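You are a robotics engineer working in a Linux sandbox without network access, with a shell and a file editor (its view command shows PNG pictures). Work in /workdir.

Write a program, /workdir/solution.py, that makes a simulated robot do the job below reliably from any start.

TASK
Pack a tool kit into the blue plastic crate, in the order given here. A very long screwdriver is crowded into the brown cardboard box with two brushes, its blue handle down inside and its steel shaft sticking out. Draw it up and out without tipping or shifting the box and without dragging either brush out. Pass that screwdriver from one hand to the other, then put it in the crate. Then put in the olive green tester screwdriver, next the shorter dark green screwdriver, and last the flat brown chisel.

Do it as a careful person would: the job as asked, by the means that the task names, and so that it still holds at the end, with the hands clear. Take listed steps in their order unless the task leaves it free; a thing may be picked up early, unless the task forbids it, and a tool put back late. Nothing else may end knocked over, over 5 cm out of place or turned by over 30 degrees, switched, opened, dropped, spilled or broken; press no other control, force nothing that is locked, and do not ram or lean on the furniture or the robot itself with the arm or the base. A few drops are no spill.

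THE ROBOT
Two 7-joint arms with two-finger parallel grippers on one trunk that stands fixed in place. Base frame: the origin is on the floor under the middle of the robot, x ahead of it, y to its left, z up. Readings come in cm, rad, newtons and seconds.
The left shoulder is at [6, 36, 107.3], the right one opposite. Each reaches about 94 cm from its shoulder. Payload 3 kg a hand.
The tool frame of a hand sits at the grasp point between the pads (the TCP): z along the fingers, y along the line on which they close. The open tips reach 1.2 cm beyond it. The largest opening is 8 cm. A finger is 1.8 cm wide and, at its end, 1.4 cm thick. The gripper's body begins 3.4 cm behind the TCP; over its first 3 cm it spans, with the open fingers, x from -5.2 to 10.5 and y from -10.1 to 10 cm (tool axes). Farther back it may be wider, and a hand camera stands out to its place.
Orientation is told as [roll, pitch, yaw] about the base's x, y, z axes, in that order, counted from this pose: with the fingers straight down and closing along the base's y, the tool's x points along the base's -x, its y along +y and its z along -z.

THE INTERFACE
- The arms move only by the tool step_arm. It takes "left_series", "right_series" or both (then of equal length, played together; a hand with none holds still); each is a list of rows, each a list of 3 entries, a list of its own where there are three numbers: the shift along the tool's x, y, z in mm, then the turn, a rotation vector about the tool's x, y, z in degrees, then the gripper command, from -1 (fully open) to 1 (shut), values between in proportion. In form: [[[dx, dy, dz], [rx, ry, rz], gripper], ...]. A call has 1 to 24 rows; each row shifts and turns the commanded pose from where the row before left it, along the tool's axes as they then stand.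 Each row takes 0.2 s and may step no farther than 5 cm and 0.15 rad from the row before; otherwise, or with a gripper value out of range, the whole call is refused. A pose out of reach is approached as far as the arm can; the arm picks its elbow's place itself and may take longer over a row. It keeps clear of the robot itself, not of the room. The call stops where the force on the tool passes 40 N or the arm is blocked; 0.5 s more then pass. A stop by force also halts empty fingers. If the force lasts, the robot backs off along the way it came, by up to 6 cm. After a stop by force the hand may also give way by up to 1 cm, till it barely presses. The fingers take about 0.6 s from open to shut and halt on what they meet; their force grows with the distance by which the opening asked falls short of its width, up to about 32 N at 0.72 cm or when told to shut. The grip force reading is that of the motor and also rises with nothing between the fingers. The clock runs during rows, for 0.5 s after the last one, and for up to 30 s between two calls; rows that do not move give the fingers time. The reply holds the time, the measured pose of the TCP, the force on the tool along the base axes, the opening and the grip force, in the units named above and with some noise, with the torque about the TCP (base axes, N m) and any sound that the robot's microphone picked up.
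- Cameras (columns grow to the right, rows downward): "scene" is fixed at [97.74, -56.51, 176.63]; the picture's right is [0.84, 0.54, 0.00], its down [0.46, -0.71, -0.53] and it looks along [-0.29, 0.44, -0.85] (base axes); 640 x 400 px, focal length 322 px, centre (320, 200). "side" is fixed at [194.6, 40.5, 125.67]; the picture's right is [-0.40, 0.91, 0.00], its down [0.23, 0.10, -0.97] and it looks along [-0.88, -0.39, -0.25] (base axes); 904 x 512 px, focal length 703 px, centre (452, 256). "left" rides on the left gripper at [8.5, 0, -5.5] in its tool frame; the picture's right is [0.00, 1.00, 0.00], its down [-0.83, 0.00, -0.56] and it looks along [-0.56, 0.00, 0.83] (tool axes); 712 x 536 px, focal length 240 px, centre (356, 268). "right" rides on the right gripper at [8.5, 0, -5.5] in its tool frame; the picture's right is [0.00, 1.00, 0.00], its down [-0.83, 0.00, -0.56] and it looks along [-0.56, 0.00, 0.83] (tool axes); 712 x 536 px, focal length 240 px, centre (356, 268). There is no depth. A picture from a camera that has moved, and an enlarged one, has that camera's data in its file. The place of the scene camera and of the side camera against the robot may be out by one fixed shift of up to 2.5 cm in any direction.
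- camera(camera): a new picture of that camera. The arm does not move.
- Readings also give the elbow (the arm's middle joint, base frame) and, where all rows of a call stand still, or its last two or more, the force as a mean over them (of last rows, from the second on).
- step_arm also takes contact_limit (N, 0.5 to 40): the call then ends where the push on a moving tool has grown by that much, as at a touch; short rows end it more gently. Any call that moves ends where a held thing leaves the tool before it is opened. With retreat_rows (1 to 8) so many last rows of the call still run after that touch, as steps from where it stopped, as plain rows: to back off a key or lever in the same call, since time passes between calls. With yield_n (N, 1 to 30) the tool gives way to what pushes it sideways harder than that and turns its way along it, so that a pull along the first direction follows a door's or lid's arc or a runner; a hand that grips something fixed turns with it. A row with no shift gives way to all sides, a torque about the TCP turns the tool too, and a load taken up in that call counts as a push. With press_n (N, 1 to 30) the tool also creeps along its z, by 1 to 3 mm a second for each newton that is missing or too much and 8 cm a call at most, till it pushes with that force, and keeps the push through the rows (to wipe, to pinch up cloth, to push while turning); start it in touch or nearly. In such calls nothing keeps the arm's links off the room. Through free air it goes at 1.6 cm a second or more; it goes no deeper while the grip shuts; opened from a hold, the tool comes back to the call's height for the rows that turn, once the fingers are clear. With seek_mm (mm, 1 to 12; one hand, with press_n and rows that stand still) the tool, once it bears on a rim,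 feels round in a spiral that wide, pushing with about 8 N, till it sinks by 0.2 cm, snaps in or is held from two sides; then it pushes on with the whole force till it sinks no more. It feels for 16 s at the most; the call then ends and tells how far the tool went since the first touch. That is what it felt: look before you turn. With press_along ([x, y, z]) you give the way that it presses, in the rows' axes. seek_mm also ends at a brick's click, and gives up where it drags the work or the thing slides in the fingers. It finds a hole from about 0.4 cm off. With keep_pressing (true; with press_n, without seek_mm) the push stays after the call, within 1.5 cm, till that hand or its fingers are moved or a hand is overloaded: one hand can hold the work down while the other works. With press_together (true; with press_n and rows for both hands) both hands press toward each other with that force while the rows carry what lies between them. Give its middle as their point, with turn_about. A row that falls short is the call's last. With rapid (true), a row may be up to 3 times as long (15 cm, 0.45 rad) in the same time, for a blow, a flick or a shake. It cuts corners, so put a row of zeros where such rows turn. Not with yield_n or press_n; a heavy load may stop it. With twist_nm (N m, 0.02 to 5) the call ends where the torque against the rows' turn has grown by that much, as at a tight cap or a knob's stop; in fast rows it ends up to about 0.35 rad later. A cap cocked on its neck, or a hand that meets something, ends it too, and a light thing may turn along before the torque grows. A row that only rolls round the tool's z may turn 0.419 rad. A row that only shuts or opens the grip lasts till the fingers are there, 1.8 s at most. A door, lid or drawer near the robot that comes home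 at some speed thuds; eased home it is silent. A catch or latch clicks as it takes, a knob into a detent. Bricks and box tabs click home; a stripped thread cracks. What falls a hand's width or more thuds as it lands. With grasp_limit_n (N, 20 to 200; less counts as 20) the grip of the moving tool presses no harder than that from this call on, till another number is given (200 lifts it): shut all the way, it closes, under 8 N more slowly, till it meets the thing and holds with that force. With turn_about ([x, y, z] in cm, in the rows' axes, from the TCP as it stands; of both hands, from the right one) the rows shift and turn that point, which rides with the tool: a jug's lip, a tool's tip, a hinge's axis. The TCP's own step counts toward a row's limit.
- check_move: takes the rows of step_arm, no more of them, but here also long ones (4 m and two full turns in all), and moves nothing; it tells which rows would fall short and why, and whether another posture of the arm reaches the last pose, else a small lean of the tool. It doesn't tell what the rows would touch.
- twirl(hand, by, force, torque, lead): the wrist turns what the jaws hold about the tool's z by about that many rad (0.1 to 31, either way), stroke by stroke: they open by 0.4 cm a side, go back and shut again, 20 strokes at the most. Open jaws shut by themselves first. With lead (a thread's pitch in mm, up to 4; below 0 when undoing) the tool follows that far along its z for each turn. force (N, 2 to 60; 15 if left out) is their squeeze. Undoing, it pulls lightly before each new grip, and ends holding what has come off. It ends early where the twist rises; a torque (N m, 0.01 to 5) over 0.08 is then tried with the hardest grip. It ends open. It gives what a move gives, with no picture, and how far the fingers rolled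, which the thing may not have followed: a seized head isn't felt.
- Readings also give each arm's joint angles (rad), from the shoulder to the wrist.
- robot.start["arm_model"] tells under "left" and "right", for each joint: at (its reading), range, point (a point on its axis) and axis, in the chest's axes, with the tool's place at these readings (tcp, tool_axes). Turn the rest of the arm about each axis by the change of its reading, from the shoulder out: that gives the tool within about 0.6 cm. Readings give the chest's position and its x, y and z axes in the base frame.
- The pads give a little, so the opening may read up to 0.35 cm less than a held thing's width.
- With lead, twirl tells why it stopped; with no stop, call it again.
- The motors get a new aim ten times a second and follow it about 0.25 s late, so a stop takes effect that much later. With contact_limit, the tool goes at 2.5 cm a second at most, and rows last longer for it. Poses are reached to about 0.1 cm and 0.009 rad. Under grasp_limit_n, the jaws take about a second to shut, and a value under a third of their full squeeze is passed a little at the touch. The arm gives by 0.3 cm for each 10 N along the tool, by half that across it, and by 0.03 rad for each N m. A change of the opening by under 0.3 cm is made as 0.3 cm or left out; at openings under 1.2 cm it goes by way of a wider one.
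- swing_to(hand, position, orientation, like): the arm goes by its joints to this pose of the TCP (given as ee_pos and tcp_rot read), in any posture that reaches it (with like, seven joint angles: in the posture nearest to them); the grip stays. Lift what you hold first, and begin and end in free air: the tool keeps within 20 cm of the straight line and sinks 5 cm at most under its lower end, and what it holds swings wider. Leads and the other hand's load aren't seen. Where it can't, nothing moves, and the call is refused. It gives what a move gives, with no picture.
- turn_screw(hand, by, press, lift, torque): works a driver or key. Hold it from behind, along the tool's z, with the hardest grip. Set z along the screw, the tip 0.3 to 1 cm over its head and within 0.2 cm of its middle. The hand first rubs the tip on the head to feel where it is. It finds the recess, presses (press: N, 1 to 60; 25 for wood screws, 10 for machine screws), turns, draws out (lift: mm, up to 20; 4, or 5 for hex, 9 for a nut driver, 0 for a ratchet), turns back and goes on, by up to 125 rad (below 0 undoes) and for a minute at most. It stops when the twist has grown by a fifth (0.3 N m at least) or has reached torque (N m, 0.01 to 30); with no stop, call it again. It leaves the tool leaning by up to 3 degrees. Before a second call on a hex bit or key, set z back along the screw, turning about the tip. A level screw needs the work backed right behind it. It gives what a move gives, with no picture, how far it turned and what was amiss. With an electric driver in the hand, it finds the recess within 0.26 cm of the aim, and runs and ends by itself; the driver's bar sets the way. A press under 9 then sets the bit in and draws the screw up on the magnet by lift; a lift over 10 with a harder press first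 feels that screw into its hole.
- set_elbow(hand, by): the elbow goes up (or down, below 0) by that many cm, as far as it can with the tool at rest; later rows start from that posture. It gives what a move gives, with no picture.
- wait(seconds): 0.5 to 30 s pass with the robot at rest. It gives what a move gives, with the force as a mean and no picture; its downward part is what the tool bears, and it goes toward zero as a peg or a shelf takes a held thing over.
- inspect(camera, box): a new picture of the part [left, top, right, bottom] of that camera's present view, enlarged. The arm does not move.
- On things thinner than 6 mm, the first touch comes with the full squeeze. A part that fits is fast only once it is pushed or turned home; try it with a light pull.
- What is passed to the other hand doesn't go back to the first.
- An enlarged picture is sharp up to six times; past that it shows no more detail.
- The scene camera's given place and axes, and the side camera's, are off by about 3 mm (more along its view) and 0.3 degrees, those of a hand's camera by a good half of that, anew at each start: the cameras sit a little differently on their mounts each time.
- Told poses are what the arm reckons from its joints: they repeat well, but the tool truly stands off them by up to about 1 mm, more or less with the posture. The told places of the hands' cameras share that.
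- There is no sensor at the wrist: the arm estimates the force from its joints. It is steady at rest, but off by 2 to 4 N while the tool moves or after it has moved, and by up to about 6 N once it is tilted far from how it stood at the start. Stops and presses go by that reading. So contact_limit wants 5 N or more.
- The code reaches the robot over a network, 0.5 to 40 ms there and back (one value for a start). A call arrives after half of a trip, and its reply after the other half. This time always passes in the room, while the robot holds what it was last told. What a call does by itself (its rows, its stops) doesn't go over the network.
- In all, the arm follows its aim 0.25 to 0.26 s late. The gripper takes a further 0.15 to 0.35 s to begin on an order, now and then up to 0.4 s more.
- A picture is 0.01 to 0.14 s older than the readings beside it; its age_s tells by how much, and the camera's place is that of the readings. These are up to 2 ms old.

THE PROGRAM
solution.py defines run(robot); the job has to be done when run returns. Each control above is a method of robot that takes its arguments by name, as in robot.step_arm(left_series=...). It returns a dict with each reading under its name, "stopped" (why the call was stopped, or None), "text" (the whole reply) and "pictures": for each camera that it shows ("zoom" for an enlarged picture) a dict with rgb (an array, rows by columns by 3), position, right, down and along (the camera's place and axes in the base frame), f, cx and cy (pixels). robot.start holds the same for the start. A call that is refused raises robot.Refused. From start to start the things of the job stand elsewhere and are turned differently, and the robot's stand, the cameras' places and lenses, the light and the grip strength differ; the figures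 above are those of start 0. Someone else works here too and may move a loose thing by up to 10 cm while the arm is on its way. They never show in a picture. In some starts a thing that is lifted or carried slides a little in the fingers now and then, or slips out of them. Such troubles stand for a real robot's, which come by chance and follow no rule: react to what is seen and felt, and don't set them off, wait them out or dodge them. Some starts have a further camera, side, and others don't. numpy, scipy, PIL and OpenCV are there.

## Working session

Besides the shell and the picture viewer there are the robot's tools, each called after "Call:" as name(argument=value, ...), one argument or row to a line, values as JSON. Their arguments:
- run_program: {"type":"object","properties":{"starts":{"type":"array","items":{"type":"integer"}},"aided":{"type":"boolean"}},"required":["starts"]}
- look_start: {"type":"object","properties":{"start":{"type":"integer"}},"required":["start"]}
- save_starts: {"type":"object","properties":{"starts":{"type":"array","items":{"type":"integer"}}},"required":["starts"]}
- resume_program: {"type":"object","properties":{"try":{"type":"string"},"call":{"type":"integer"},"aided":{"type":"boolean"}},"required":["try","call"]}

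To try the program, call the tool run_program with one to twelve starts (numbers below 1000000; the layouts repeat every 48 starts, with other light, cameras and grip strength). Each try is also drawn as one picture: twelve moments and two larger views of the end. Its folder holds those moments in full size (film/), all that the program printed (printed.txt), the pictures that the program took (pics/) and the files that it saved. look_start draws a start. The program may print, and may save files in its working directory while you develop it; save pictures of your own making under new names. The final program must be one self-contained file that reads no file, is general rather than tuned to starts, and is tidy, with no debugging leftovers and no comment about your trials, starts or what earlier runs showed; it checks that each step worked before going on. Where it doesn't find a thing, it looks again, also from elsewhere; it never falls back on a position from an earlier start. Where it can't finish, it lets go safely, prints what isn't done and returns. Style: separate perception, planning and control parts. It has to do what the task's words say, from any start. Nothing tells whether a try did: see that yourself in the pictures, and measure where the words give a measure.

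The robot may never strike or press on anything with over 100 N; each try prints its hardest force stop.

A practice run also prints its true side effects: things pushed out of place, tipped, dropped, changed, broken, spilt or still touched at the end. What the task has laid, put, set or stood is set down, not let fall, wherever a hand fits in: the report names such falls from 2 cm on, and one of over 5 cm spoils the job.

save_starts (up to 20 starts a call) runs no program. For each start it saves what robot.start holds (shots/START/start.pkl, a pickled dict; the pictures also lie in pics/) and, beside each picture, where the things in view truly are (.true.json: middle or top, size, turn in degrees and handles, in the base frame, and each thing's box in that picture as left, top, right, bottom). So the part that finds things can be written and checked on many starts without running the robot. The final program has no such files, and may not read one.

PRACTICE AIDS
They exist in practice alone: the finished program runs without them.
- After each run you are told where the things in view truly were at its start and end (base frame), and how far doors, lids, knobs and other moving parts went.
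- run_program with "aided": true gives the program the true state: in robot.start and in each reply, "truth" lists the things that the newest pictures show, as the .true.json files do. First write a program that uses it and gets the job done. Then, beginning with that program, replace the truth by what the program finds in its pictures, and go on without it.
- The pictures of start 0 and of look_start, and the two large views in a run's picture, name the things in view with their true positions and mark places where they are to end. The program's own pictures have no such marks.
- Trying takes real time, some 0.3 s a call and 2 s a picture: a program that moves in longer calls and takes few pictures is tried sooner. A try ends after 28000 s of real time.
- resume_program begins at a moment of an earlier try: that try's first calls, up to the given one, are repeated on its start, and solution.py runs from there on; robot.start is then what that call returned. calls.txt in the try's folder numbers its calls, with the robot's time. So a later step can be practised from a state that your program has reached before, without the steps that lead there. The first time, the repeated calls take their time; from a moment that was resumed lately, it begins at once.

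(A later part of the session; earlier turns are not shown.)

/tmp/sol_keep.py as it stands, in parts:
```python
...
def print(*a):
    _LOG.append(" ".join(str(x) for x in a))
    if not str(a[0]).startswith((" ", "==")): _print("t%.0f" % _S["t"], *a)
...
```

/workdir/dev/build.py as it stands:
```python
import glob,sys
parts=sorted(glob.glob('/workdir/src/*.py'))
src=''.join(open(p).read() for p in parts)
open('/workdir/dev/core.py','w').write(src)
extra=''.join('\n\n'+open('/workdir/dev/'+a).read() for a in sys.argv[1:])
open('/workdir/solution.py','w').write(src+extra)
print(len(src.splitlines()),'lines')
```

Call:
run_program(
  starts=[1041,1045,1048,2058,2059,2052,2034,2038,2022,2048,2036,2053],
  aided=true,
)

```text
start 1041: the program ran to its end; ended at 362 s after 159 calls; force stops 0; side effects: none; picture: runs/047_start1041/film.png
truly, at the start (base frame, cm): screwdriver middle [81.7, -30.6, 76.1], turned -90.0 degrees; resale crate top [95.6, 24.2, 76.2], turned -9.0 degrees; tester screwdriver middle [72.1, -6.5, 75.7], turned -36.0 degrees; screwdriver middle [56.7, -12.5, 75.8], turned 133.0 degrees; cold chisel middle [57.9, -26.0, 75.5], turned 148.0 degrees; box middle [106.7, -20.3, 82.5], turned -71.0 degrees
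truly, at the end (base frame, cm): screwdriver middle [96.6, 28.5, 77.2], turned 10.0 degrees; resale crate top [95.6, 24.2, 76.2], turned -9.0 degrees; tester screwdriver middle [85.9, 16.4, 76.9], turned -159.0 degrees; screwdriver middle [84.4, 19.8, 76.9], turned 179.0 degrees; cold chisel middle [90.1, 22.4, 76.7], turned -174.0 degrees; box middle [106.7, -20.3, 82.5], turned -71.0 degrees
t133 The long screwdriver is in the crate.
t159 Setback: a move was stopped: stopped in row 4 (left hand): the held thing left the tool; the commanded pose is now the measured one.
t217 The tester screwdriver is in the crate.
t274 The short screwdriver is in the crate.
t353 The chisel is in the crate.

start 1045: the program ran to its end; ended at 316 s after 138 calls; force stops 0; side effects: none; picture: runs/047_start1045/film.png
truly, at the start (base frame, cm): screwdriver middle [81.7, -25.6, 76.1], turned -90.0 degrees; resale crate top [71.5, 27.1, 76.2], turned -10.0 degrees; tester screwdriver middle [55.6, -13.4, 75.7], turned 98.0 degrees; screwdriver middle [72.3, -2.8, 75.8], turned 69.0 degrees; cold chisel middle [66.0, -18.0, 75.5], turned 0.0 degrees; box middle [70.3, -31.2, 82.5], turned 135.0 degrees; hand brush middle [74.6, -35.4, 89.4], turned 135.0 degrees; wire brush middle [70.5, -37.7, 86.1], turned 133.0 degrees; plastic crate middle [71.5, 27.1, 83.5], turned -10.0 degrees
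truly, at the end (base frame, cm): screwdriver middle [72.2, 27.4, 77.2], turned 23.0 degrees; resale crate top [71.5, 27.1, 76.2], turned -10.0 degrees; tester screwdriver middle [75.8, 21.6, 76.9], turned 63.0 degrees; screwdriver middle [63.5, 32.6, 76.9], turned 124.0 degrees; cold chisel middle [83.1, 20.2, 76.7], turned -44.0 degrees; box middle [70.2, -31.4, 82.5], turned 136.0 degrees; hand brush middle [74.6, -35.5, 89.2], turned 136.0 degrees; wire brush middle [70.5, -37.8, 86.0], turned 134.0 degrees
t126 The long screwdriver is in the crate.
t144 Setback: the tester screwdriver no longer lies by the fingers.
t199 The tester screwdriver is in the crate.
t246 The short screwdriver is in the crate.
t311 The chisel is in the crate.

start 1048: the program ran to its end; ended at 491 s after 196 calls; force stops 0; side effects: none; picture: runs/047_start1048/film.png
truly, at the start (base frame, cm): screwdriver middle [76.7, -20.6, 76.1], turned -90.0 degrees; resale crate top [77.0, 28.0, 76.2], turned 0.0 degrees; tester screwdriver middle [54.3, 23.3, 75.7], turned 94.0 degrees; screwdriver middle [67.1, -1.1, 75.8], turned -169.0 degrees; cold chisel middle [61.7, -9.3, 75.5], turned 112.0 degrees; box middle [87.1, 4.1, 82.5], turned -177.0 degrees; hand brush middle [93.2, 4.4, 89.4], turned -178.0 degrees; plastic crate middle [77.0, 28.0, 83.5], turned 0.0 degrees
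truly, at the end (base frame, cm): screwdriver middle [76.9, 25.3, 77.2], turned -27.0 degrees; resale crate top [77.3, 28.1, 76.2], turned 0.0 degrees; tester screwdriver middle [85.8, 26.7, 76.9], turned -48.0 degrees; screwdriver middle [74.6, 33.4, 76.9], turned 136.0 degrees; cold chisel middle [70.3, 21.1, 76.7], turned -69.0 degrees; box middle [87.1, 4.1, 82.5], turned -177.0 degrees
t125 The long screwdriver is in the crate.
t286 Setback: the left hand closed to 0.6 cm, not to 1.4 cm.
t309 Setback: the left hand lost what it held.
t373 The tester screwdriver is in the crate.
t424 The short screwdriver is in the crate.
t487 The chisel is in the crate.

start 2058: the program ran to its end; ended at 350 s after 144 calls; force stops 0; side effects: none; picture: runs/047_start2058/film.png
truly, at the start (base frame, cm): screwdriver middle [76.7, -25.6, 76.1], turned -90.0 degrees; resale crate top [84.3, 22.4, 76.2], turned -179.0 degrees; tester screwdriver middle [69.5, 2.7, 75.7], turned -9.0 degrees; screwdriver middle [57.4, -5.2, 75.8], turned -95.0 degrees; cold chisel middle [49.1, -30.0, 75.5], turned -87.0 degrees; box middle [100.7, -29.0, 82.5], turned 174.0 degrees
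truly, at the end (base frame, cm): screwdriver middle [85.4, 19.3, 77.2], turned -26.0 degrees; resale crate top [84.3, 22.4, 76.2], turned -179.0 degrees; tester screwdriver middle [78.0, 16.5, 76.9], turned -54.0 degrees; screwdriver middle [88.7, 23.2, 76.9], turned -43.0 degrees; cold chisel middle [82.0, 17.3, 77.4], turned -67.0 degrees; box middle [100.7, -29.0, 82.5], turned 174.0 degrees
t128 The long screwdriver is in the crate.
t242 The tester screwdriver is in the crate.
t293 The short screwdriver is in the crate.
t346 The chisel is in the crate.

start 2059: the program ran to its end; ended at 542 s after 222 calls; force stops 0; side effects: none; picture: runs/047_start2059/film.png
truly, at the start (base frame, cm): screwdriver middle [71.7, -25.6, 76.1], turned -90.0 degrees; resale crate top [74.7, 21.8, 76.2], turned -88.0 degrees; tester screwdriver middle [51.7, -2.9, 75.7], turned 53.0 degrees; screwdriver middle [61.6, -11.5, 75.8], turned -11.0 degrees; cold chisel middle [55.3, -30.9, 75.5], turned 10.0 degrees; box middle [83.3, -17.9, 82.5], turned 52.0 degrees; plastic crate middle [74.7, 21.8, 83.5], turned -88.0 degrees; hand brush middle [79.6, -22.7, 89.4], turned 52.0 degrees
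truly, at the end (base frame, cm): screwdriver middle [77.3, 21.8, 77.2], turned 67.0 degrees; resale crate top [74.7, 21.8, 76.2], turned -88.0 degrees; tester screwdriver middle [70.8, 30.3, 76.9], turned 125.0 degrees; screwdriver middle [81.7, 15.9, 76.9], turned 26.0 degrees; cold chisel middle [68.1, 20.9, 76.7], turned -171.0 degrees; box middle [83.3, -17.9, 82.5], turned 52.0 degrees
t114 Setback: a move was stopped: stopped in row 9 (left hand): the held thing left the tool; the commanded pose is now the measured one.
t293 The long screwdriver is in the crate.
t351 The tester screwdriver is in the crate.
t381 Setback: a move was stopped: stopped in row 14 (left hand): the held thing left the tool; the commanded pose is now the measured one.
t428 The short screwdriver is in the crate.
t470 Setback: a move was stopped: stopped in row 13 (left hand): the held thing left the tool; the commanded pose is now the measured one.
t534 The chisel is in the crate.

start 2052: the program ran to its end; ended at 386 s after 153 calls; force stops 0; side effects: none; picture: runs/047_start2052/film.png
truly, at the start (base frame, cm): screwdriver middle [76.0, -22.4, 76.0], turned -83.0 degrees; resale crate top [81.5, 28.0, 76.2], turned -178.0 degrees; tester screwdriver middle [58.4, 6.0, 75.7], turned -32.0 degrees; screwdriver middle [53.9, -1.9, 75.8], turned 180.0 degrees; cold chisel middle [52.6, -22.8, 75.5], turned 178.0 degrees; box middle [84.0, -9.0, 82.5], turned 77.0 degrees; hand brush middle [82.8, -14.6, 89.2], turned 77.0 degrees
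truly, at the end (base frame, cm): screwdriver middle [81.9, 27.4, 77.2], turned -30.0 degrees; resale crate top [81.5, 28.0, 76.2], turned -178.0 degrees; tester screwdriver middle [76.2, 22.5, 76.9], turned -43.0 degrees; screwdriver middle [85.8, 33.6, 76.9], turned 83.0 degrees; cold chisel middle [80.9, 22.2, 76.7], turned -66.0 degrees; box middle [84.0, -9.0, 82.5], turned 77.0 degrees
t204 The long screwdriver is in the crate.
t256 The tester screwdriver is in the crate.
t323 The short screwdriver is in the crate.
t381 The chisel is in the crate.

start 2034: the program ran to its end; ended at 435 s after 170 calls; force stops 0; side effects: none; picture: runs/047_start2034/film.png
truly, at the start (base frame, cm): screwdriver middle [81.9, -30.3, 76.0], turned -86.0 degrees; resale crate top [85.9, 23.6, 76.2], turned 162.0 degrees; tester screwdriver middle [64.3, -17.1, 75.7], turned -4.0 degrees; screwdriver middle [66.9, -11.1, 75.8], turned 171.0 degrees; cold chisel middle [59.4, -25.0, 75.5], turned 164.0 degrees; box middle [93.0, -16.1, 82.5], turned 49.0 degrees
truly, at the end (base frame, cm): screwdriver middle [86.4, 25.0, 77.2], turned 12.0 degrees; resale crate top [85.9, 23.6, 76.2], turned 162.0 degrees; tester screwdriver middle [81.1, 30.9, 76.9], turned 17.0 degrees; screwdriver middle [82.6, 17.8, 76.9], turned -144.0 degrees; cold chisel middle [87.0, 29.9, 76.7], turned -133.0 degrees; box middle [93.0, -16.1, 82.5], turned 49.0 degrees
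t244 The long screwdriver is in the crate.
t263 Setback: the tester screwdriver no longer lies by the fingers.
t327 The tester screwdriver is in the crate.
t375 The short screwdriver is in the crate.
t430 The chisel is in the crate.

start 2038: the program ran to its end; ended at 370 s after 156 calls; force stops 0; side effects: none; picture: runs/047_start2038/film.png
truly, at the start (base frame, cm): screwdriver middle [68.0, -26.8, 76.0], turned -83.0 degrees; resale crate top [78.7, 29.3, 76.2], turned 104.0 degrees; tester screwdriver middle [54.1, -1.5, 75.7], turned -53.0 degrees; screwdriver middle [66.2, -6.3, 75.8], turned -174.0 degrees; cold chisel middle [73.4, 0.9, 75.5], turned -150.0 degrees; box middle [85.1, -23.2, 82.5], turned 49.0 degrees; hand brush middle [80.5, -27.6, 89.2], turned 48.0 degrees
truly, at the end (base frame, cm): screwdriver middle [79.4, 29.9, 77.2], turned 73.0 degrees; resale crate top [78.7, 29.3, 76.2], turned 104.0 degrees; tester screwdriver middle [75.6, 35.1, 76.9], turned 52.0 degrees; screwdriver middle [83.8, 25.2, 76.9], turned -146.0 degrees; cold chisel middle [73.0, 26.0, 76.7], turned 56.0 degrees; box middle [85.1, -23.2, 82.5], turned 49.0 degrees
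t59 Setback: the right hand lost what it held.
t174 The long screwdriver is in the crate.
t235 The tester screwdriver is in the crate.
t283 The short screwdriver is in the crate.
t365 The chisel is in the crate.

start 2022: the program ran to its end; ended at 427 s after 186 calls; force stops 0; side effects: none; picture: runs/047_start2022/film.png
truly, at the start (base frame, cm): screwdriver middle [81.7, -25.6, 76.1], turned -90.0 degrees; resale crate top [78.7, 27.4, 76.2], turned 88.0 degrees; tester screwdriver middle [57.7, 14.9, 75.7], turned 76.0 degrees; screwdriver middle [63.2, -9.3, 75.8], turned -39.0 degrees; cold chisel middle [62.6, -23.3, 75.5], turned -18.0 degrees; box middle [99.5, -9.1, 82.5], turned 135.0 degrees
truly, at the end (base frame, cm): screwdriver middle [80.9, 26.8, 77.2], turned -64.0 degrees; resale crate top [78.7, 27.4, 76.2], turned 88.0 degrees; tester screwdriver middle [73.1, 27.4, 76.9], turned 131.0 degrees; screwdriver middle [80.2, 16.0, 76.9], turned -55.0 degrees; cold chisel middle [85.1, 32.6, 76.7], turned 155.0 degrees; box middle [99.5, -9.1, 82.5], turned 135.0 degrees
t146 The long screwdriver is in the crate.
t204 The tester screwdriver is in the crate.
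t252 The short screwdriver is in the crate.
t278 Setback: a move was stopped: stopped in row 6 (left hand): the held thing left the tool; the commanded pose is now the measured one.
t330 Setback: a move was stopped: stopped in row 10 (left hand): the held thing left the tool; the commanded pose is now the measured one.
t358 Setback: the left hand lost what it held.
t422 The chisel is in the crate.

start 2048: the program ran to its end; ended at 379 s after 162 calls; force stops 0; side effects: none; picture: runs/047_start2048/film.png
truly, at the start (base frame, cm): screwdriver middle [79.5, -25.3, 76.0], turned -80.0 degrees; resale crate top [84.4, 29.5, 76.2], turned -4.0 degrees; tester screwdriver middle [60.8, 9.7, 75.7], turned 6.0 degrees; screwdriver middle [71.1, -4.9, 75.8], turned 79.0 degrees; cold chisel middle [58.3, -10.2, 75.5], turned -20.0 degrees; box middle [89.0, -8.3, 82.5], turned -138.0 degrees; hand brush middle [93.5, -4.2, 89.4], turned -138.0 degrees; wire brush middle [95.4, -8.4, 86.1], turned -139.0 degrees
truly, at the end (base frame, cm): screwdriver middle [84.9, 30.5, 77.2], turned 25.0 degrees; resale crate top [84.4, 29.5, 76.2], turned -4.0 degrees; tester screwdriver middle [77.6, 34.4, 76.9], turned 41.0 degrees; screwdriver middle [88.7, 22.6, 76.9], turned -55.0 degrees; cold chisel middle [85.1, 35.9, 76.7], turned 60.0 degrees; box middle [89.0, -8.3, 82.5], turned -138.0 degrees
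t172 The long screwdriver is in the crate.
t199 Setback: the tester screwdriver no longer lies by the fingers.
t262 The tester screwdriver is in the crate.
t322 The short screwdriver is in the crate.
t373 The chisel is in the crate.

start 2036: the program ran to its end; ended at 389 s after 175 calls; force stops 0; side effects: none; picture: runs/047_start2036/film.png
truly, at the start (base frame, cm): screwdriver middle [71.7, -30.6, 76.1], turned -90.0 degrees; resale crate top [70.0, 30.7, 76.2], turned -178.0 degrees; tester screwdriver middle [58.6, 0.6, 75.7], turned -142.0 degrees; screwdriver middle [50.2, -15.9, 75.8], turned 136.0 degrees; cold chisel middle [47.3, -37.9, 75.5], turned -77.0 degrees; box middle [83.7, -26.5, 82.5], turned 101.0 degrees; plastic crate middle [70.0, 30.7, 83.5], turned -178.0 degrees; hand brush middle [84.9, -32.5, 89.4], turned 101.0 degrees
truly, at the end (base frame, cm): screwdriver middle [70.0, 30.8, 77.2], turned -144.0 degrees; resale crate top [70.0, 30.7, 76.2], turned -178.0 degrees; tester screwdriver middle [76.6, 27.2, 76.9], turned -133.0 degrees; screwdriver middle [65.1, 36.8, 76.9], turned 58.0 degrees; cold chisel middle [59.6, 29.1, 76.7], turned -170.0 degrees; box middle [83.7, -26.5, 82.5], turned 101.0 degrees
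t135 The long screwdriver is in the crate.
t170 Setback: a move was stopped: stopped in row 6 (left hand): the held thing left the tool; the commanded pose is now the measured one.
t229 The tester screwdriver is in the crate.
t295 The short screwdriver is in the crate.
t324 Setback: a move was stopped: stopped in row 7 (left hand): the held thing left the tool; the commanded pose is now the measured one.
t380 The chisel is in the crate.

start 2053: the program ran to its end; ended at 303 s after 137 calls; force stops 0; side effects: none; picture: runs/047_start2053/film.png
truly, at the start (base frame, cm): screwdriver middle [81.7, -25.6, 76.1], turned -90.0 degrees; resale crate top [71.5, 27.1, 76.2], turned -10.0 degrees; tester screwdriver middle [55.6, -13.4, 75.7], turned 98.0 degrees; screwdriver middle [72.3, -2.8, 75.8], turned 69.0 degrees; cold chisel middle [66.0, -18.0, 75.5], turned 0.0 degrees; box middle [70.3, -31.2, 82.5], turned 135.0 degrees; hand brush middle [74.6, -35.4, 89.4], turned 135.0 degrees; wire brush middle [70.5, -37.7, 86.1], turned 133.0 degrees; plastic crate middle [71.5, 27.1, 83.5], turned -10.0 degrees
truly, at the end (base frame, cm): screwdriver middle [71.3, 28.4, 77.2], turned 20.0 degrees; resale crate top [71.5, 27.1, 76.2], turned -10.0 degrees; tester screwdriver middle [76.6, 22.5, 76.9], turned 60.0 degrees; screwdriver middle [66.3, 34.1, 76.9], turned 59.0 degrees; cold chisel middle [68.4, 20.2, 76.7], turned -123.0 degrees; box middle [70.3, -31.3, 82.5], turned 136.0 degrees; hand brush middle [74.6, -35.5, 89.4], turned 135.0 degrees; wire brush middle [70.6, -37.7, 86.1], turned 133.0 degrees
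t127 The long screwdriver is in the crate.
t178 The tester screwdriver is in the crate.
t236 The short screwdriver is in the crate.
t298 The chisel is in the crate.
```

```bash
cd /workdir; grep -v "^    #" runs/047_start2058/log.txt | cut -c1-200 | grep -v route | grep -A14 -E "sight long|fetch chisel" | tail -42; echo; for s in 1045 2034 2048; do grep -v "^    #" runs/047_start$s/log.txt | grep -B2 "no longer lies" | cut -c1-200; done
```

```text
  sight long screwdriver [ 76.59 -25.21  76.05] -90 s0.65 e0.70 v0.76 | [ 76.62 -25.21  76.05] -90 s0.65 e0.70 v0.76 | [ 76.68 -25.14  76.05] -90 s0.65 e0.70 v1.00 true ([76.7, -25.6, 76.1], -90.0, 2)
  sight tester screwdriver [69.44  3.01 75.75] -9 s0.62 e0.71 v0.94 | [69.45  3.12 75.75] -7 s0.59 e0.69 v1.00 | [64.04  3.82 75.75] 171 s0.35 e0.60 v0.96 true ([69.5, 2.7, 75.7], -9.0, 0) 0.1s
  sight short screwdriver [57.27 -4.86 75.8 ] -95 s0.72 e0.78 v1.00 | [57.39 -4.93 75.8 ] -95 s0.70 e0.75 v1.00 | [57.75 -0.2  75.8 ] 84 s0.34 e0.62 v1.00 true ([57.4, -5.2, 75.8], -95.0, 0) 0.1s
  sight chisel [ 49.11 -29.74  75.59] 94 s0.60 e0.62 v1.00 | [ 82.43 -42.    75.59] 170 s0.02 e0.32 v1.00 | [87.73 18.14 76.79] 3 s0.00 e0.48 v1.00 true ([49.1, -30.0, 75.5], -87.0, 1) 3.4s
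== fetch long screwdriver
  plan take the long screwdriver [ 23.43  -1.     0.42  -0.01  59.92 -22.    10.23  -0.39   0.44  -0.84   0.02] cost 8.7 1.4s
  plan take the long screwdriver [  2.83   0.12  -0.48   0.06  62.08 -13.69   0.37   0.1    0.     0.  ] cost 11.1 1.1s
  plan take the long screwdriver [  9.92  -0.97   0.29  -0.    69.68 -21.25   0.7    0.02   0.02   0.  ] cost 0.5 1.2s
  again long screwdriver [ 76.6  -23.65  76.05] -90 s0.65 e0.67 v0.50 expected [ 76.59 -25.21  76.05] true ([76.7, -25.6, 76.1], -90.0, 2) 0.0s
  last long screwdriver [ 76.66 -23.65  76.02] -90 s0.67 e0.67 v0.32 expected [ 76.6  -23.65  76.02] true ([76.7, -25.6, 76.1], -90.0, 2)
== hand_over
  plan pass the long screwdriver [ 67.07 -22.    14.25  -1.71  -0.6    0.65   0.  ] cost 3.9 0.9s
  held long screwdriver expected [ 66.04 -29.33  89.27] seen [ 65.87 -30.61  89.29] -97 s0.58 e0.69 v0.74 turn 1.5 true ([65.8, -31.2, 89.3], -97.0, 34) 0.1s
== stow
  crate moved False 0.0s match 0.77 [('box', [100.7, -29.0, 82.5])]
--
== fetch chisel
  plan take the chisel [ 3.91  0.32  0.27  0.   -2.91  7.55 -1.64 -0.14 -0.09 -1.47] cost 1.8 1.3s
  again chisel [ 49.15 -29.02  75.63] 94 s0.59 e0.59 v1.00 expected [ 49.11 -29.74  75.63] true ([49.1, -30.0, 75.5], -87.0, 1) 0.0s
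  last chisel [ 49.25 -29.01  75.59] 93 s0.17 e0.45 v1.00 expected [ 49.15 -29.02  75.59] true ([49.1, -30.0, 75.5], -87.0, 1)
== stow
  crate moved False 0.0s match 0.77 [('box', [100.7, -29.0, 82.5])]
  plan lay the chisel in the crate [-1.87 -5.7   1.93 -0.03 -0.27 -0.47] cost 3.3 0.4s
  crate moved False 0.0s match 0.78 [('box', [100.7, -29.0, 82.5]), ('plastic crate', [84.3, 22.4, 83.5])]
  again chisel [81.85 18.   76.79] 113 s0.49 e0.52 v1.00 expected [81.78 18.27 76.79] true ([82.0, 17.3, 77.4], -67.0, 14) 0.0s
  crate moved False 0.0s match 0.78 [('box', [100.7, -29.0, 82.5]), ('plastic crate', [84.3, 22.4, 83.5])]
The chisel is in the crate.
== finish

  again tester screwdriver [ 55.61 -13.54  75.72] 98 s0.74 e0.74 v1.00 expected [ 55.87 -13.51  75.72] true ([55.6, -13.4, 75.7], 98.0, 0) 0.0s
  last tester screwdriver [ 54.59 -13.71  75.84] 107 s0.00 e0.17 v1.00 expected [ 55.61 -13.54  75.84] true ([59.2, -22.2, 75.6], 96.0, 5)
Setback: the tester screwdriver no longer lies by the fingers.
  again tester screwdriver [ 64.23 -17.    75.75] -5 s0.75 e0.75 v1.00 expected [ 64.24 -17.09  75.75] true ([64.3, -17.1, 75.7], -4.0, 0) 0.1s
  last tester screwdriver [ 64.3  -16.01  75.74] 1 s0.00 e0.16 v1.00 expected [ 64.23 -17.    75.74] true ([59.0, -14.9, 75.7], -4.0, 23)
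Setback: the tester screwdriver no longer lies by the fingers.
  again tester screwdriver [60.87  9.71 75.75] 6 s0.79 e0.79 v1.00 expected [60.81  9.79 75.75] true ([60.8, 9.7, 75.7], 6.0, 0) 0.1s
  last tester screwdriver [60.55  9.12 75.76] 11 s0.00 e0.08 v0.95 expected [60.87  9.71 75.76] true ([63.8, 0.9, 75.7], -9.0, 23)
Setback: the tester screwdriver no longer lies by the fingers.
```

```bash
cd /workdir && grep -v "^    #" runs/047_start1048/log.txt | cut -c1-220 | grep -v route | sed -n '/long screwdriver is in/,/tester screwdriver is in/p'
```

```text
The long screwdriver is in the crate.
== fetch tester screwdriver
  plan nudge right [11.8  -0.68  0.2   4.83 -1.59 -0.58 -0.4 ] 30.0s
  again tester screwdriver [54.19 23.31 75.79] 95 s0.52 e0.58 v0.76 expected [53.94 23.36 75.79] true ([54.3, 23.3, 75.7], 94.0, 0) 0.1s
  last tester screwdriver [54.17 23.31 75.74] 96 s0.46 e0.56 v0.98 expected [54.11 23.33 75.74] true ([54.3, 23.3, 75.7], 94.0, 0)
== push
== fetch tester screwdriver
  plan look [ 53.23  22.28 103.57  -0.68   0.42] cost 2.3 0.2s
  sight tester screwdriver [52.53 22.97 75.79] 133 s0.44 e0.58 v0.88 true ([52.8, 22.8, 75.7], 131.0, 23) 0.1s
  plan take the tester screwdriver [  4.18   0.57   0.45   0.53  55.8  -25.49  -0.88   0.    -0.05   0.  ] cost 12.8 1.7s
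  again tester screwdriver [52.75 22.62 75.79] 132 s0.63 e0.63 v0.76 expected [52.53 22.97 75.79] true ([52.8, 22.8, 75.7], 131.0, 23) 0.1s
  last tester screwdriver [52.24 22.71 75.78] 133 s0.00 e0.48 v0.97 expected [52.53 22.97 75.78] true ([52.8, 22.8, 75.7], 131.0, 23)
== lay_nearer
  plan lay the tester screwdriver on the bench [ 58.04 -19.76  -1.34  -0.1   -0.05   0.  ] cost 2.3 0.8s
== fetch tester screwdriver
  plan take the tester screwdriver [ 3.74 -0.45 -0.06 -0.    7.33  1.06 -0.71  0.02  0.03 -3.07] cost 0.1 1.1s
  again tester screwdriver [ 57.91 -21.29  75.78] -76 s0.67 e0.67 v1.00 expected [ 58.3  -21.51  75.78] true ([58.2, -21.4, 75.7], -76.0, 23) 0.1s
  last tester screwdriver [ 58.08 -21.22  75.7 ] -85 s0.00 e0.30 v1.00 expected [ 57.91 -21.29  75.7 ] true ([67.7, -23.1, 75.7], -66.0, 23)
Setback: the left hand closed to 0.6 cm, not to 1.4 cm.
== recover
== fetch tester screwdriver
  plan take the tester screwdriver [ 2.38 -0.97 -0.05 -0.    5.57  0.73  0.65 -0.03  0.06 -0.12] cost 0.2 1.1s
  sight tester screwdriver [ 67.35 -22.87  75.78] -66 s0.64 e0.67 v0.93 | [ 64.84 -18.07  75.78] 121 s0.39 e0.50 v1.00 true ([67.7, -23.1, 75.7], -66.0, 23) 0.1s
  again tester screwdriver [ 67.35 -22.87  75.78] -66 s0.64 e0.67 v0.93 | [ 64.84 -18.07  75.78] 121 s0.39 e0.50 v1.00 | [ 58.49 -20.05  75.78] -86 s0.00 e0.22 v1.00 expected [ 57.91 -21.29  75.78] true ([67.7, -23.1, 75
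== fetch tester screwdriver
  plan take the tester screwdriver [ 2.14 -0.27 -0.17 -0.   -0.67  2.63  0.66  0.15  0.05 -0.19] cost 0.7 1.5s
  again tester screwdriver [ 67.39 -22.89  75.78] -66 s0.67 e0.67 v1.00 expected [ 67.35 -22.87  75.78] true ([67.7, -23.1, 75.7], -66.0, 23) 0.1s
  last tester screwdriver [ 67.32 -22.92  75.71] -66 s0.00 e0.47 v1.00 expected [ 67.39 -22.89  75.71] true ([67.7, -23.1, 75.7], -66.0, 23)
Setback: the left hand lost what it held.
== recover
== fetch tester screwdriver
  plan look [ 65.28 -20.08 102.5   -3.06   0.49] cost 0.9 0.4s
  plan look [ 59.82 -36.3  116.76   0.95   0.14] cost 1.7 0.3s
  sight tester screwdriver [ 67.53 -22.87  75.71] -66 s0.65 e0.68 v1.00 | [ 65.17 -17.99  75.71] 116 s0.33 e0.53 v1.00 true ([67.5, -23.2, 75.7], -67.0, 23) 0.1s
  plan take the tester screwdriver [ 2.98 -1.   -0.2   0.    8.02 -0.1  -0.72  0.01 -0.02 -4.  ] cost 0.7 1.4s
  again tester screwdriver [ 67.18 -22.95  75.71] -66 s0.69 e0.69 v1.00 expected [ 67.53 -22.87  75.71] true ([67.5, -23.2, 75.7], -67.0, 23) 0.0s
  last tester screwdriver [ 67.07 -23.    75.68] -66 s0.00 e0.50 v1.00 expected [ 67.18 -22.95  75.68] true ([67.5, -23.2, 75.7], -67.0, 23)
== stow
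  crate moved False 0.0s match 0.68 [('box', [87.1, 4.1, 82.5])]
  plan lay the tester screwdriver in the crate [ 6.89  0.9  -0.84  0.03  0.05 -0.3 ] cost 1.0 0.5s
  crate moved False 0.0s match 0.69 [('box', [87.1, 4.1, 82.5]), ('plastic crate', [77.3, 28.1, 83.5])]
  again tester screwdriver [85.27 27.02 76.88] -48 s0.62 e0.62 v1.00 expected [85.6  26.89 76.88] true ([85.8, 26.7, 76.9], -48.0, 23) 0.1s
  crate moved False 0.0s match 0.69 [('box', [87.1, 4.1, 82.5]), ('plastic crate', [77.3, 28.1, 83.5])]
The tester screwdriver is in the crate.
```

```bash
cd /workdir && cat > dev/t_along.py <<'EOF'
import re,glob,numpy as np
rows=[]
for f in sorted(glob.glob('/workdir/runs/04[457]_*/log.txt')):
    for l in open(f):
        m=re.match(r'  again (\w+)(?: screwdriver)? \[(.*?)\] (-?\d+) s([\d.]+) e([\d.]+) v([\d.]+).*expected \[(.*?)\] true \(\[(.*?)\], ([-\d.]+)',l)
        if not m: continue
        seen=np.array(m[2].split(),float); ex=np.array(m[7].split(),float); tr=np.array(m[8].split(','),float); y=np.radians(float(m[3]))
        a=np.array([np.cos(y),np.sin(y),0]); c=np.array([-a[1],a[0],0])
        if np.linalg.norm((ex-tr)[:2])>3.5: continue
        rows.append((m[1],tr[2]>76.5,(seen-tr)@a,(ex-tr)@a,(seen-tr)@c,(ex-tr)@c,float(m[6]),f[14:27]))
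for t in ('long','tester','short','chisel'):
  for cr in (False,True):
    R=[r for r in rows if r[0]==t and r[1]==cr]; A=np.array([r[2:6] for r in R])
    print(t,'crate' if cr else 'bench',len(R),'mean',A.mean(0).round(2),'rms',np.sqrt((A**2).mean(0)).round(2),'max',np.abs(A).max(0).round(2))
    for r in R:
        if abs(r[2])>1.0: print('     ',r[-1],np.round(r[2:7],2))
EOF
python3 dev/t_along.py
```

```text
long bench 59 mean [-0.27 -0.11 -0.02 -0.01] rms [0.54 0.26 0.15 0.24] max [1.95 1.13 0.32 0.67]
      044_start1033 [-1.55 -0.2   0.06 -0.44  0.5 ]
      045_start1041 [-1.03  0.01  0.18  0.34  0.64]
      047_start1048 [-1.26  0.15 -0.26 -0.12  0.5 ]
      047_start2052 [-1.13  0.29 -0.08  0.03  0.5 ]
      047_start2052 [-1.13 -1.13 -0.07 -0.08  1.  ]
      047_start2058 [-1.95 -0.39 -0.1  -0.11  0.5 ]
long crate 38 mean [-0.2   0.02  0.05  0.02] rms [0.39 0.32 0.17 0.24] max [1.15 1.01 0.39 0.52]
      044_start1030 [-1.15  0.51  0.07 -0.19  0.57]
tester bench 58 mean [0.   0.05 0.01 0.05] rms [0.2  0.23 0.11 0.18] max [0.6  0.66 0.26 0.42]
tester crate 35 mean [-0.05  0.07  0.   -0.08] rms [0.26 0.26 0.14 0.57] max [0.59 0.67 0.37 2.95]
short bench 39 mean [-0.15 -0.05  0.01 -0.03] rms [0.25 0.18 0.12 0.27] max [0.64 0.36 0.31 0.61]
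short crate 35 mean [-0.03 -0.13  0.    0.15] rms [0.19 0.3  0.13 0.28] max [0.49 0.83 0.31 0.7 ]
chisel bench 53 mean [ 0.19  0.09  0.02 -0.03] rms [0.57 0.35 0.15 0.18] max [1.52 1.42 0.44 0.46]
      045_start1037 [ 1.42 -0.02 -0.    0.12  1.  ]
      045_start1037 [ 1.52  1.42 -0.03 -0.    1.  ]
      045_start1037 [ 1.48  0.99 -0.03  0.01  1.  ]
      045_start1038 [1.08 0.76 0.36 0.12 1.  ]
chisel crate 35 mean [ 0.15  0.19  0.01 -0.01] rms [0.5  0.65 0.15 0.2 ] max [1.71 1.7  0.32 0.62]
      045_start1037 [ 1.08  1.45 -0.06 -0.09  0.96]
      045_start1045 [1.71 1.19 0.1  0.06 1.  ]
```

```bash
cd /workdir && python3 dev/build.py && awk 'length>120' solution.py | wc -l; grep -nE "#" solution.py | grep -vE "# ?(----|====)" | cut -c1-160; grep -nE "open\(|pickle|truth|import |print\(" solution.py | cut -c1-160; python3 -m pyflakes solution.py 2>&1 | head; python3 - <<'EOF'
import ast,re
src=open('/workdir/solution.py').read(); t=ast.parse(src)
names=[n.name for n in ast.walk(t) if isinstance(n,(ast.FunctionDef,ast.ClassDef))]+[x.id for n in t.body if isinstance(n,ast.Assign) for tt in n.targets for x in ast.walk(tt) if isinstance(x,ast.Name)]
print('unused:',[n for n in names if len(re.findall(r'\b'+n+r'\b',src))<2])
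EOF
md5sum solution.py
```

```text
2425 lines
0
18:# Geometry and models
242:    profile: tuple      # (distance from the butt, half width)
243:    handle: float       # length of the coloured part
244:    lying: float        # height of the butt's axis when the tool lies
245:    slope: float        # dip of the axis toward the tip when it lies
246:    balance: float      # distance of the centre of mass from the butt
247:    grips: tuple        # stretches (from, to, width) at which it may be held
446:# Perception
751:    parts: np.ndarray     # which side or end each point belongs to
752:    tinted: np.ndarray    # whether the thing's own colour lies just inside the point
947:    score: float      # how well the part in view fits, in outline and in colour
948:    edges: float      # how well its outline alone fits
949:    shown: float      # the share of the outline that is in view
950:    shaft: float = 0  # how plainly its shaft is seen
1153:# Planning
1262:    relay: bool = False     # whether the tool is only to be laid where it can be taken better
1350:        self.stowings = defaultdict(list)   # for each tool, the grips and berths in the crate found so far
1754:# Control
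1925:# The job
6:import itertools
7:from collections import Counter, defaultdict
8:from contextlib import suppress
9:from dataclasses import astuple, dataclass, replace
11:import cv2
12:import numpy as np
13:from scipy import ndimage, spatial
14:from scipy.sparse import csgraph
15:from scipy.spatial.transform import Rotation
1973:                print(f"Survey: {setback}; looking from elsewhere.")
2010:        print("The crate has been moved.")
2383:                print(f"Setback: {setback}.")
2387:                print(f"The {tool.name} is in the crate.")
2393:        print(f"The {tool.name} lies in the crate as it fell; no hand can take it up to set it down again.")
2422:        print(f"Stopped: {reason}.")
2423:        print("Not packed: " + ", ".join(tool.name for tool in KIT if tool not in job.packed) + ".")
python3.13: No module named pyflakes
unused: []
aa1f8ea65e63861336ed7e90fff17b32  solution.py
```

```bash
cd /workdir && cp solution.py dev/solution_048.py
```

```text
(no output)
```

Call:
run_program(
  starts=[1049,1050,1051,1052,1053,1054,1055,1056,1057,1058,1059,1060],
)

```text
start 1049: the program ran to its end; ended at 335 s after 131 calls; force stops 0; side effects: none; picture: runs/048_start1049/film.png
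truly, at the start (base frame, cm): screwdriver middle [71.7, -25.6, 76.1], turned -90.0 degrees; resale crate top [75.7, 29.8, 76.2], turned -41.0 degrees; tester screwdriver middle [46.0, 9.8, 75.7], turned 71.0 degrees; screwdriver middle [51.6, -14.5, 75.8], turned -123.0 degrees; cold chisel middle [50.7, -33.3, 75.5], turned 121.0 degrees; box middle [95.9, -12.2, 82.5], turned 72.0 degrees
truly, at the end (base frame, cm): screwdriver middle [78.1, 31.3, 77.2], turned -13.0 degrees; resale crate top [75.7, 29.8, 76.2], turned -41.0 degrees; tester screwdriver middle [75.2, 25.0, 76.9], turned 175.0 degrees; screwdriver middle [69.0, 28.1, 76.9], turned -142.0 degrees; cold chisel middle [76.0, 38.3, 76.7], turned -157.0 degrees; box middle [95.9, -12.2, 82.5], turned 72.0 degrees
The long screwdriver is in the crate.
The tester screwdriver is in the crate.
The short screwdriver is in the crate.
The chisel is in the crate.

start 1050: the program ran to its end; ended at 412 s after 159 calls; force stops 0; side effects: none; picture: runs/048_start1050/film.png
truly, at the start (base frame, cm): screwdriver middle [76.7, -25.6, 76.1], turned -90.0 degrees; resale crate top [84.3, 22.4, 76.2], turned -179.0 degrees; tester screwdriver middle [69.5, 2.7, 75.7], turned -9.0 degrees; screwdriver middle [57.4, -5.2, 75.8], turned -95.0 degrees; cold chisel middle [49.1, -30.0, 75.5], turned -87.0 degrees; box middle [100.7, -29.0, 82.5], turned 174.0 degrees
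truly, at the end (base frame, cm): screwdriver middle [85.5, 19.6, 77.2], turned -27.0 degrees; resale crate top [84.3, 22.4, 76.2], turned -179.0 degrees; tester screwdriver middle [77.5, 16.2, 76.9], turned -61.0 degrees; screwdriver middle [88.7, 22.6, 76.9], turned -45.0 degrees; cold chisel middle [82.1, 15.6, 76.7], turned -63.0 degrees; box middle [100.7, -29.0, 82.5], turned 174.0 degrees
The long screwdriver is in the crate.
The tester screwdriver is in the crate.
The short screwdriver is in the crate.
Setback: the left hand lost what it held.
The chisel is in the crate.

start 1051: the program ran to its end; ended at 749 s after 313 calls; force stops 0; side effects: chisel was dropped, not set down; cold chisel was let fall 10 cm into its place; picture: runs/048_start1051/film.png
truly, at the start (base frame, cm): screwdriver middle [71.7, -25.6, 76.1], turned -90.0 degrees; resale crate top [74.7, 21.8, 76.2], turned -87.0 degrees; tester screwdriver middle [51.7, -2.9, 75.7], turned 53.0 degrees; screwdriver middle [61.6, -11.5, 75.8], turned -11.0 degrees; cold chisel middle [55.3, -30.9, 75.5], turned 10.0 degrees; box middle [83.3, -17.9, 82.5], turned 53.0 degrees; plastic crate middle [74.7, 21.8, 83.5], turned -87.0 degrees; hand brush middle [79.7, -22.7, 89.4], turned 52.0 degrees; wire brush middle [76.9, -19.0, 86.1], turned 50.0 degrees
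truly, at the end (base frame, cm): screwdriver middle [75.5, 21.7, 77.2], turned 62.0 degrees; resale crate top [74.7, 21.8, 76.2], turned -88.0 degrees; tester screwdriver middle [79.4, 16.2, 76.9], turned 47.0 degrees; screwdriver middle [73.1, 29.9, 76.9], turned 45.0 degrees; cold chisel middle [56.2, -28.7, 76.1], turned 91.0 degrees; box middle [83.3, -17.9, 82.5], turned 53.0 degrees
The long screwdriver is in the crate.
The tester screwdriver is in the crate.
Setback: the left hand lost what it held.
The short screwdriver is in the crate.
Setback: a move was stopped: stopped in row 8 (left hand): the held thing left the tool; the commanded pose is now the measured one.
Setback: the chisel is not where it was seen.
Setback: the chisel is not where it was seen.
Setback: the chisel is not where it was seen.
Setback: the chisel is not where it was seen.
Setback: the chisel is not where it was seen.
Setback: the chisel is not where it was seen.
Stopped: the chisel could not be packed.
Not packed: chisel.

start 1052: the program ran to its end; ended at 417 s after 149 calls; force stops 0; side effects: none; picture: runs/048_start1052/film.png
truly, at the start (base frame, cm): screwdriver middle [83.1, -31.1, 76.0], turned -101.0 degrees; resale crate top [96.2, 25.9, 76.2], turned -11.0 degrees; tester screwdriver middle [73.6, -4.7, 75.7], turned 165.0 degrees; screwdriver middle [79.2, -14.7, 75.7], turned -10.0 degrees; cold chisel middle [58.2, -27.5, 75.5], turned -66.0 degrees; box middle [108.6, -19.4, 82.5], turned 18.0 degrees
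truly, at the end (base frame, cm): screwdriver middle [97.4, 31.3, 77.2], turned 11.0 degrees; resale crate top [96.6, 25.8, 76.2], turned -11.0 degrees; tester screwdriver middle [86.6, 20.5, 76.9], turned -168.0 degrees; screwdriver middle [91.0, 27.7, 76.9], turned 26.0 degrees; cold chisel middle [87.6, 23.2, 76.7], turned -167.0 degrees; box middle [108.6, -19.4, 82.5], turned 18.0 degrees
The long screwdriver is in the crate.
The tester screwdriver is in the crate.
The short screwdriver is in the crate.
The chisel is in the crate.

start 1053: the program ran to its end; ended at 546 s after 229 calls; force stops 0; side effects: none; picture: runs/048_start1053/film.png
truly, at the start (base frame, cm): screwdriver middle [71.7, -20.6, 76.1], turned -90.0 degrees; resale crate top [70.4, 35.3, 76.2], turned -97.0 degrees; tester screwdriver middle [52.8, 8.4, 75.7], turned -24.0 degrees; screwdriver middle [57.4, -7.0, 75.8], turned -53.0 degrees; cold chisel middle [55.9, -21.5, 75.5], turned 21.0 degrees; box middle [89.9, -6.8, 82.5], turned 89.0 degrees; plastic crate middle [70.4, 35.3, 83.5], turned -97.0 degrees
truly, at the end (base frame, cm): screwdriver middle [74.0, 35.1, 77.2], turned 60.0 degrees; resale crate top [70.4, 35.3, 76.2], turned -97.0 degrees; tester screwdriver middle [70.6, 40.4, 76.9], turned 36.0 degrees; screwdriver middle [76.2, 24.8, 76.9], turned -41.0 degrees; cold chisel middle [67.3, 33.1, 76.7], turned -143.0 degrees; box middle [89.9, -6.8, 82.5], turned 89.0 degrees
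Setback: a move was stopped: stopped in row 8 (right hand): the held thing left the tool; the commanded pose is now the measured one.
Setback: a move was stopped: stopped in row 9 (right hand): the held thing left the tool; the commanded pose is now the measured one.
The long screwdriver is in the crate.
Setback: the tester screwdriver no longer lies by the fingers.
The tester screwdriver is in the crate.
Setback: a move was stopped: stopped in row 5 (left hand): the held thing left the tool; the commanded pose is now the measured one.
Setback: a move was stopped: stopped in row 6 (left hand): the held thing left the tool; the commanded pose is now the measured one.
The short screwdriver is in the crate.
Setback: the left hand lost what it held.
The chisel is in the crate.

start 1054: the program ran to its end; ended at 503 s after 217 calls; force stops 0; side effects: none; picture: runs/048_start1054/film.png
truly, at the start (base frame, cm): screwdriver middle [76.7, -30.6, 76.1], turned -90.0 degrees; resale crate top [80.4, 22.1, 76.2], turned -6.0 degrees; tester screwdriver middle [51.7, 6.9, 75.7], turned -135.0 degrees; screwdriver middle [60.9, -7.6, 75.8], turned 61.0 degrees; cold chisel middle [53.4, -20.8, 75.5], turned 63.0 degrees; box middle [103.6, -22.5, 82.5], turned 88.0 degrees; plastic crate middle [80.4, 22.1, 83.5], turned -6.0 degrees
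truly, at the end (base frame, cm): screwdriver middle [66.7, 31.8, 88.0], turned 102.0 degrees; resale crate top [81.4, 21.4, 76.2], turned -9.0 degrees; tester screwdriver middle [90.4, 19.6, 76.9], turned 19.0 degrees; screwdriver middle [72.3, 25.3, 76.9], turned 168.0 degrees; cold chisel middle [82.1, 28.6, 76.7], turned -119.0 degrees; box middle [103.6, -22.5, 82.5], turned 88.0 degrees
The long screwdriver is in the crate.
Setback: the left hand lost what it held.
The crate has been moved.
Setback: the left hand was held up 16.5 cm short.
Setback: the left hand was held up 8.4 cm short.
Setback: the left hand was held up 4.6 cm short.
Setback: the left hand was held up 4.2 cm short.
The crate has been moved.
The tester screwdriver is in the crate.
Setback: the left hand was held up 0.9 cm short.
Setback: the left hand was held up 4.7 cm short.
Setback: the left hand was held up 7.2 cm short.
The short screwdriver is in the crate.
The chisel is in the crate.

start 1055: the program ran to its end; ended at 385 s after 161 calls; force stops 0; side effects: none; picture: runs/048_start1055/film.png
truly, at the start (base frame, cm): screwdriver middle [76.7, -25.6, 76.1], turned -90.0 degrees; resale crate top [69.3, 29.3, 76.2], turned -117.0 degrees; tester screwdriver middle [69.6, -2.5, 75.7], turned -78.0 degrees; screwdriver middle [60.6, -8.7, 75.8], turned 18.0 degrees; cold chisel middle [53.1, -23.5, 75.5], turned 69.0 degrees; box middle [96.6, -25.6, 82.5], turned -23.0 degrees; plastic crate middle [69.3, 29.3, 83.5], turned -117.0 degrees
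truly, at the end (base frame, cm): screwdriver middle [70.1, 28.6, 77.2], turned -86.0 degrees; resale crate top [69.3, 29.3, 76.2], turned -117.0 degrees; tester screwdriver middle [64.7, 20.7, 76.9], turned -75.0 degrees; screwdriver middle [78.6, 33.8, 76.9], turned 6.0 degrees; cold chisel middle [63.0, 30.6, 76.7], turned 3.0 degrees; box middle [96.6, -25.6, 82.5], turned -23.0 degrees
The long screwdriver is in the crate.
The tester screwdriver is in the crate.
Setback: the short screwdriver no longer lies by the fingers.
The short screwdriver is in the crate.
The chisel is in the crate.

start 1056: the program ran to its end; ended at 623 s after 224 calls; force stops 0; side effects: none; picture: runs/048_start1056/film.png
truly, at the start (base frame, cm): screwdriver middle [81.7, -30.6, 76.1], turned -90.0 degrees; resale crate top [90.3, 24.7, 76.2], turned -166.0 degrees; tester screwdriver middle [71.6, -8.6, 75.7], turned 43.0 degrees; screwdriver middle [58.2, -15.2, 75.8], turned 177.0 degrees; cold chisel middle [58.2, -36.9, 75.5], turned 118.0 degrees; box middle [103.4, -27.0, 82.5], turned 36.0 degrees
truly, at the end (base frame, cm): screwdriver middle [90.9, 25.5, 77.2], turned 39.0 degrees; resale crate top [90.4, 24.7, 76.2], turned -166.0 degrees; tester screwdriver middle [82.1, 28.3, 76.9], turned 63.0 degrees; screwdriver middle [85.7, 29.8, 76.9], turned 72.0 degrees; cold chisel middle [81.1, 22.4, 77.4], turned 49.0 degrees; box middle [103.4, -27.0, 82.5], turned 36.0 degrees
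Setback: a move was stopped: stopped in row 13 (left hand): the held thing left the tool; the commanded pose is now the measured one.
The long screwdriver is in the crate.
Setback: the tester screwdriver no longer lies by the fingers.
The tester screwdriver is in the crate.
The short screwdriver is in the crate.
Setback: a move was stopped: stopped in row 7 (right hand): the held thing left the tool; the commanded pose is now the measured one.
The chisel is in the crate.

start 1057: the program ran to its end; ended at 407 s after 177 calls; force stops 0; side effects: none; picture: runs/048_start1057/film.png
truly, at the start (base frame, cm): screwdriver middle [81.7, -25.6, 76.1], turned -90.0 degrees; resale crate top [70.7, 31.3, 76.2], turned -93.0 degrees; tester screwdriver middle [60.5, -1.9, 75.7], turned 63.0 degrees; screwdriver middle [69.9, -10.0, 75.8], turned -54.0 degrees; cold chisel middle [61.5, -22.2, 75.5], turned 96.0 degrees; box middle [107.6, -15.4, 82.5], turned -112.0 degrees; plastic crate middle [70.7, 31.3, 83.5], turned -93.0 degrees
truly, at the end (base frame, cm): screwdriver middle [71.0, 31.2, 77.2], turned 55.0 degrees; resale crate top [70.7, 31.3, 76.2], turned -93.0 degrees; tester screwdriver middle [66.7, 40.8, 76.9], turned 127.0 degrees; screwdriver middle [73.9, 20.7, 76.9], turned -49.0 degrees; cold chisel middle [77.0, 26.6, 76.7], turned 152.0 degrees; box middle [107.6, -15.4, 82.5], turned -112.0 degrees
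The long screwdriver is in the crate.
Setback: the tester screwdriver no longer lies by the fingers.
Setback: the left hand lost what it held.
Setback: the left hand lost what it held.
The tester screwdriver is in the crate.
The short screwdriver is in the crate.
The chisel is in the crate.

start 1058: the program ran to its end; ended at 375 s after 148 calls; force stops 0; side effects: none; picture: runs/048_start1058/film.png
truly, at the start (base frame, cm): screwdriver middle [81.7, -20.6, 76.1], turned -90.0 degrees; resale crate top [90.4, 33.0, 76.2], turned -107.0 degrees; tester screwdriver middle [55.1, 18.2, 75.7], turned 87.0 degrees; screwdriver middle [70.9, -7.2, 75.8], turned 179.0 degrees; cold chisel middle [60.9, 5.2, 75.5], turned -58.0 degrees; box middle [109.0, -11.8, 82.5], turned -72.0 degrees
truly, at the end (base frame, cm): screwdriver middle [95.8, 30.5, 77.2], turned 50.0 degrees; resale crate top [90.4, 33.0, 76.2], turned -107.0 degrees; tester screwdriver middle [85.6, 29.0, 76.9], turned 3.0 degrees; screwdriver middle [84.2, 34.3, 76.9], turned -177.0 degrees; cold chisel middle [87.4, 40.4, 76.7], turned 179.0 degrees; box middle [109.0, -11.8, 82.5], turned -72.0 degrees
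Setback: a move was stopped: stopped in row 5 (right hand): the held thing left the tool; the commanded pose is now the measured one.
The long screwdriver is in the crate.
The tester screwdriver is in the crate.
The short screwdriver is in the crate.
The chisel is in the crate.

start 1059: the program ran to its end; ended at 599 s after 237 calls; force stops 0; side effects: none; picture: runs/048_start1059/film.png
truly, at the start (base frame, cm): screwdriver middle [80.4, -31.0, 76.0], turned -71.0 degrees; resale crate top [96.7, 28.0, 76.2], turned -174.0 degrees; tester screwdriver middle [58.7, 4.7, 75.7], turned -178.0 degrees; screwdriver middle [71.1, -10.0, 75.8], turned 165.0 degrees; cold chisel middle [61.5, -35.5, 75.5], turned -127.0 degrees; box middle [89.8, -8.7, 82.5], turned -122.0 degrees
truly, at the end (base frame, cm): screwdriver middle [95.9, 33.1, 77.2], turned 26.0 degrees; resale crate top [96.7, 28.0, 76.2], turned -174.0 degrees; tester screwdriver middle [86.1, 22.3, 76.9], turned -168.0 degrees; screwdriver middle [90.2, 24.9, 76.9], turned -175.0 degrees; cold chisel middle [90.0, 32.7, 77.8], turned 57.0 degrees; box middle [89.8, -8.7, 82.5], turned -122.0 degrees
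The long screwdriver is in the crate.
Setback: a move was stopped: stopped in row 11 (left hand): the held thing left the tool; the commanded pose is now the measured one.
Setback: a move was stopped: stopped in row 5 (left hand): the held thing left the tool; the commanded pose is now the measured one.
The tester screwdriver is in the crate.
The short screwdriver is in the crate.
Setback: a move was stopped: stopped in row 8 (left hand): the held thing left the tool; the commanded pose is now the measured one.
The chisel is in the crate.

start 1060: the program ran to its end; ended at 427 s after 177 calls; force stops 0; side effects: none; picture: runs/048_start1060/film.png
truly, at the start (base frame, cm): screwdriver middle [76.7, -30.6, 76.1], turned -90.0 degrees; resale crate top [86.3, 27.3, 76.2], turned -178.0 degrees; tester screwdriver middle [58.5, -9.0, 75.7], turned -168.0 degrees; screwdriver middle [66.5, -15.1, 75.8], turned -162.0 degrees; cold chisel middle [55.6, -28.5, 75.5], turned -117.0 degrees; box middle [84.7, -1.0, 82.7], turned -66.0 degrees; hand brush middle [82.2, 4.6, 89.6], turned -66.0 degrees; plastic crate middle [86.3, 27.3, 83.5], turned -178.0 degrees; wire brush middle [86.6, 4.6, 86.3], turned -66.0 degrees
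truly, at the end (base frame, cm): screwdriver middle [86.8, 29.2, 77.2], turned 34.0 degrees; resale crate top [86.3, 27.3, 76.2], turned -178.0 degrees; tester screwdriver middle [76.8, 28.7, 76.9], turned -129.0 degrees; screwdriver middle [87.7, 24.6, 76.9], turned 60.0 degrees; cold chisel middle [83.0, 20.9, 76.7], turned -118.0 degrees; box middle [84.7, -0.7, 82.7], turned -67.0 degrees
The long screwdriver is in the crate.
Setback: the tester screwdriver no longer lies by the fingers.
Setback: a move was stopped: stopped in row 7 (left hand): the held thing left the tool; the commanded pose is now the measured one.
The tester screwdriver is in the crate.
The short screwdriver is in the crate.
Setback: a move was stopped: stopped in row 14 (left hand): the held thing left the tool; the commanded pose is now the measured one.
The chisel is in the crate.
```

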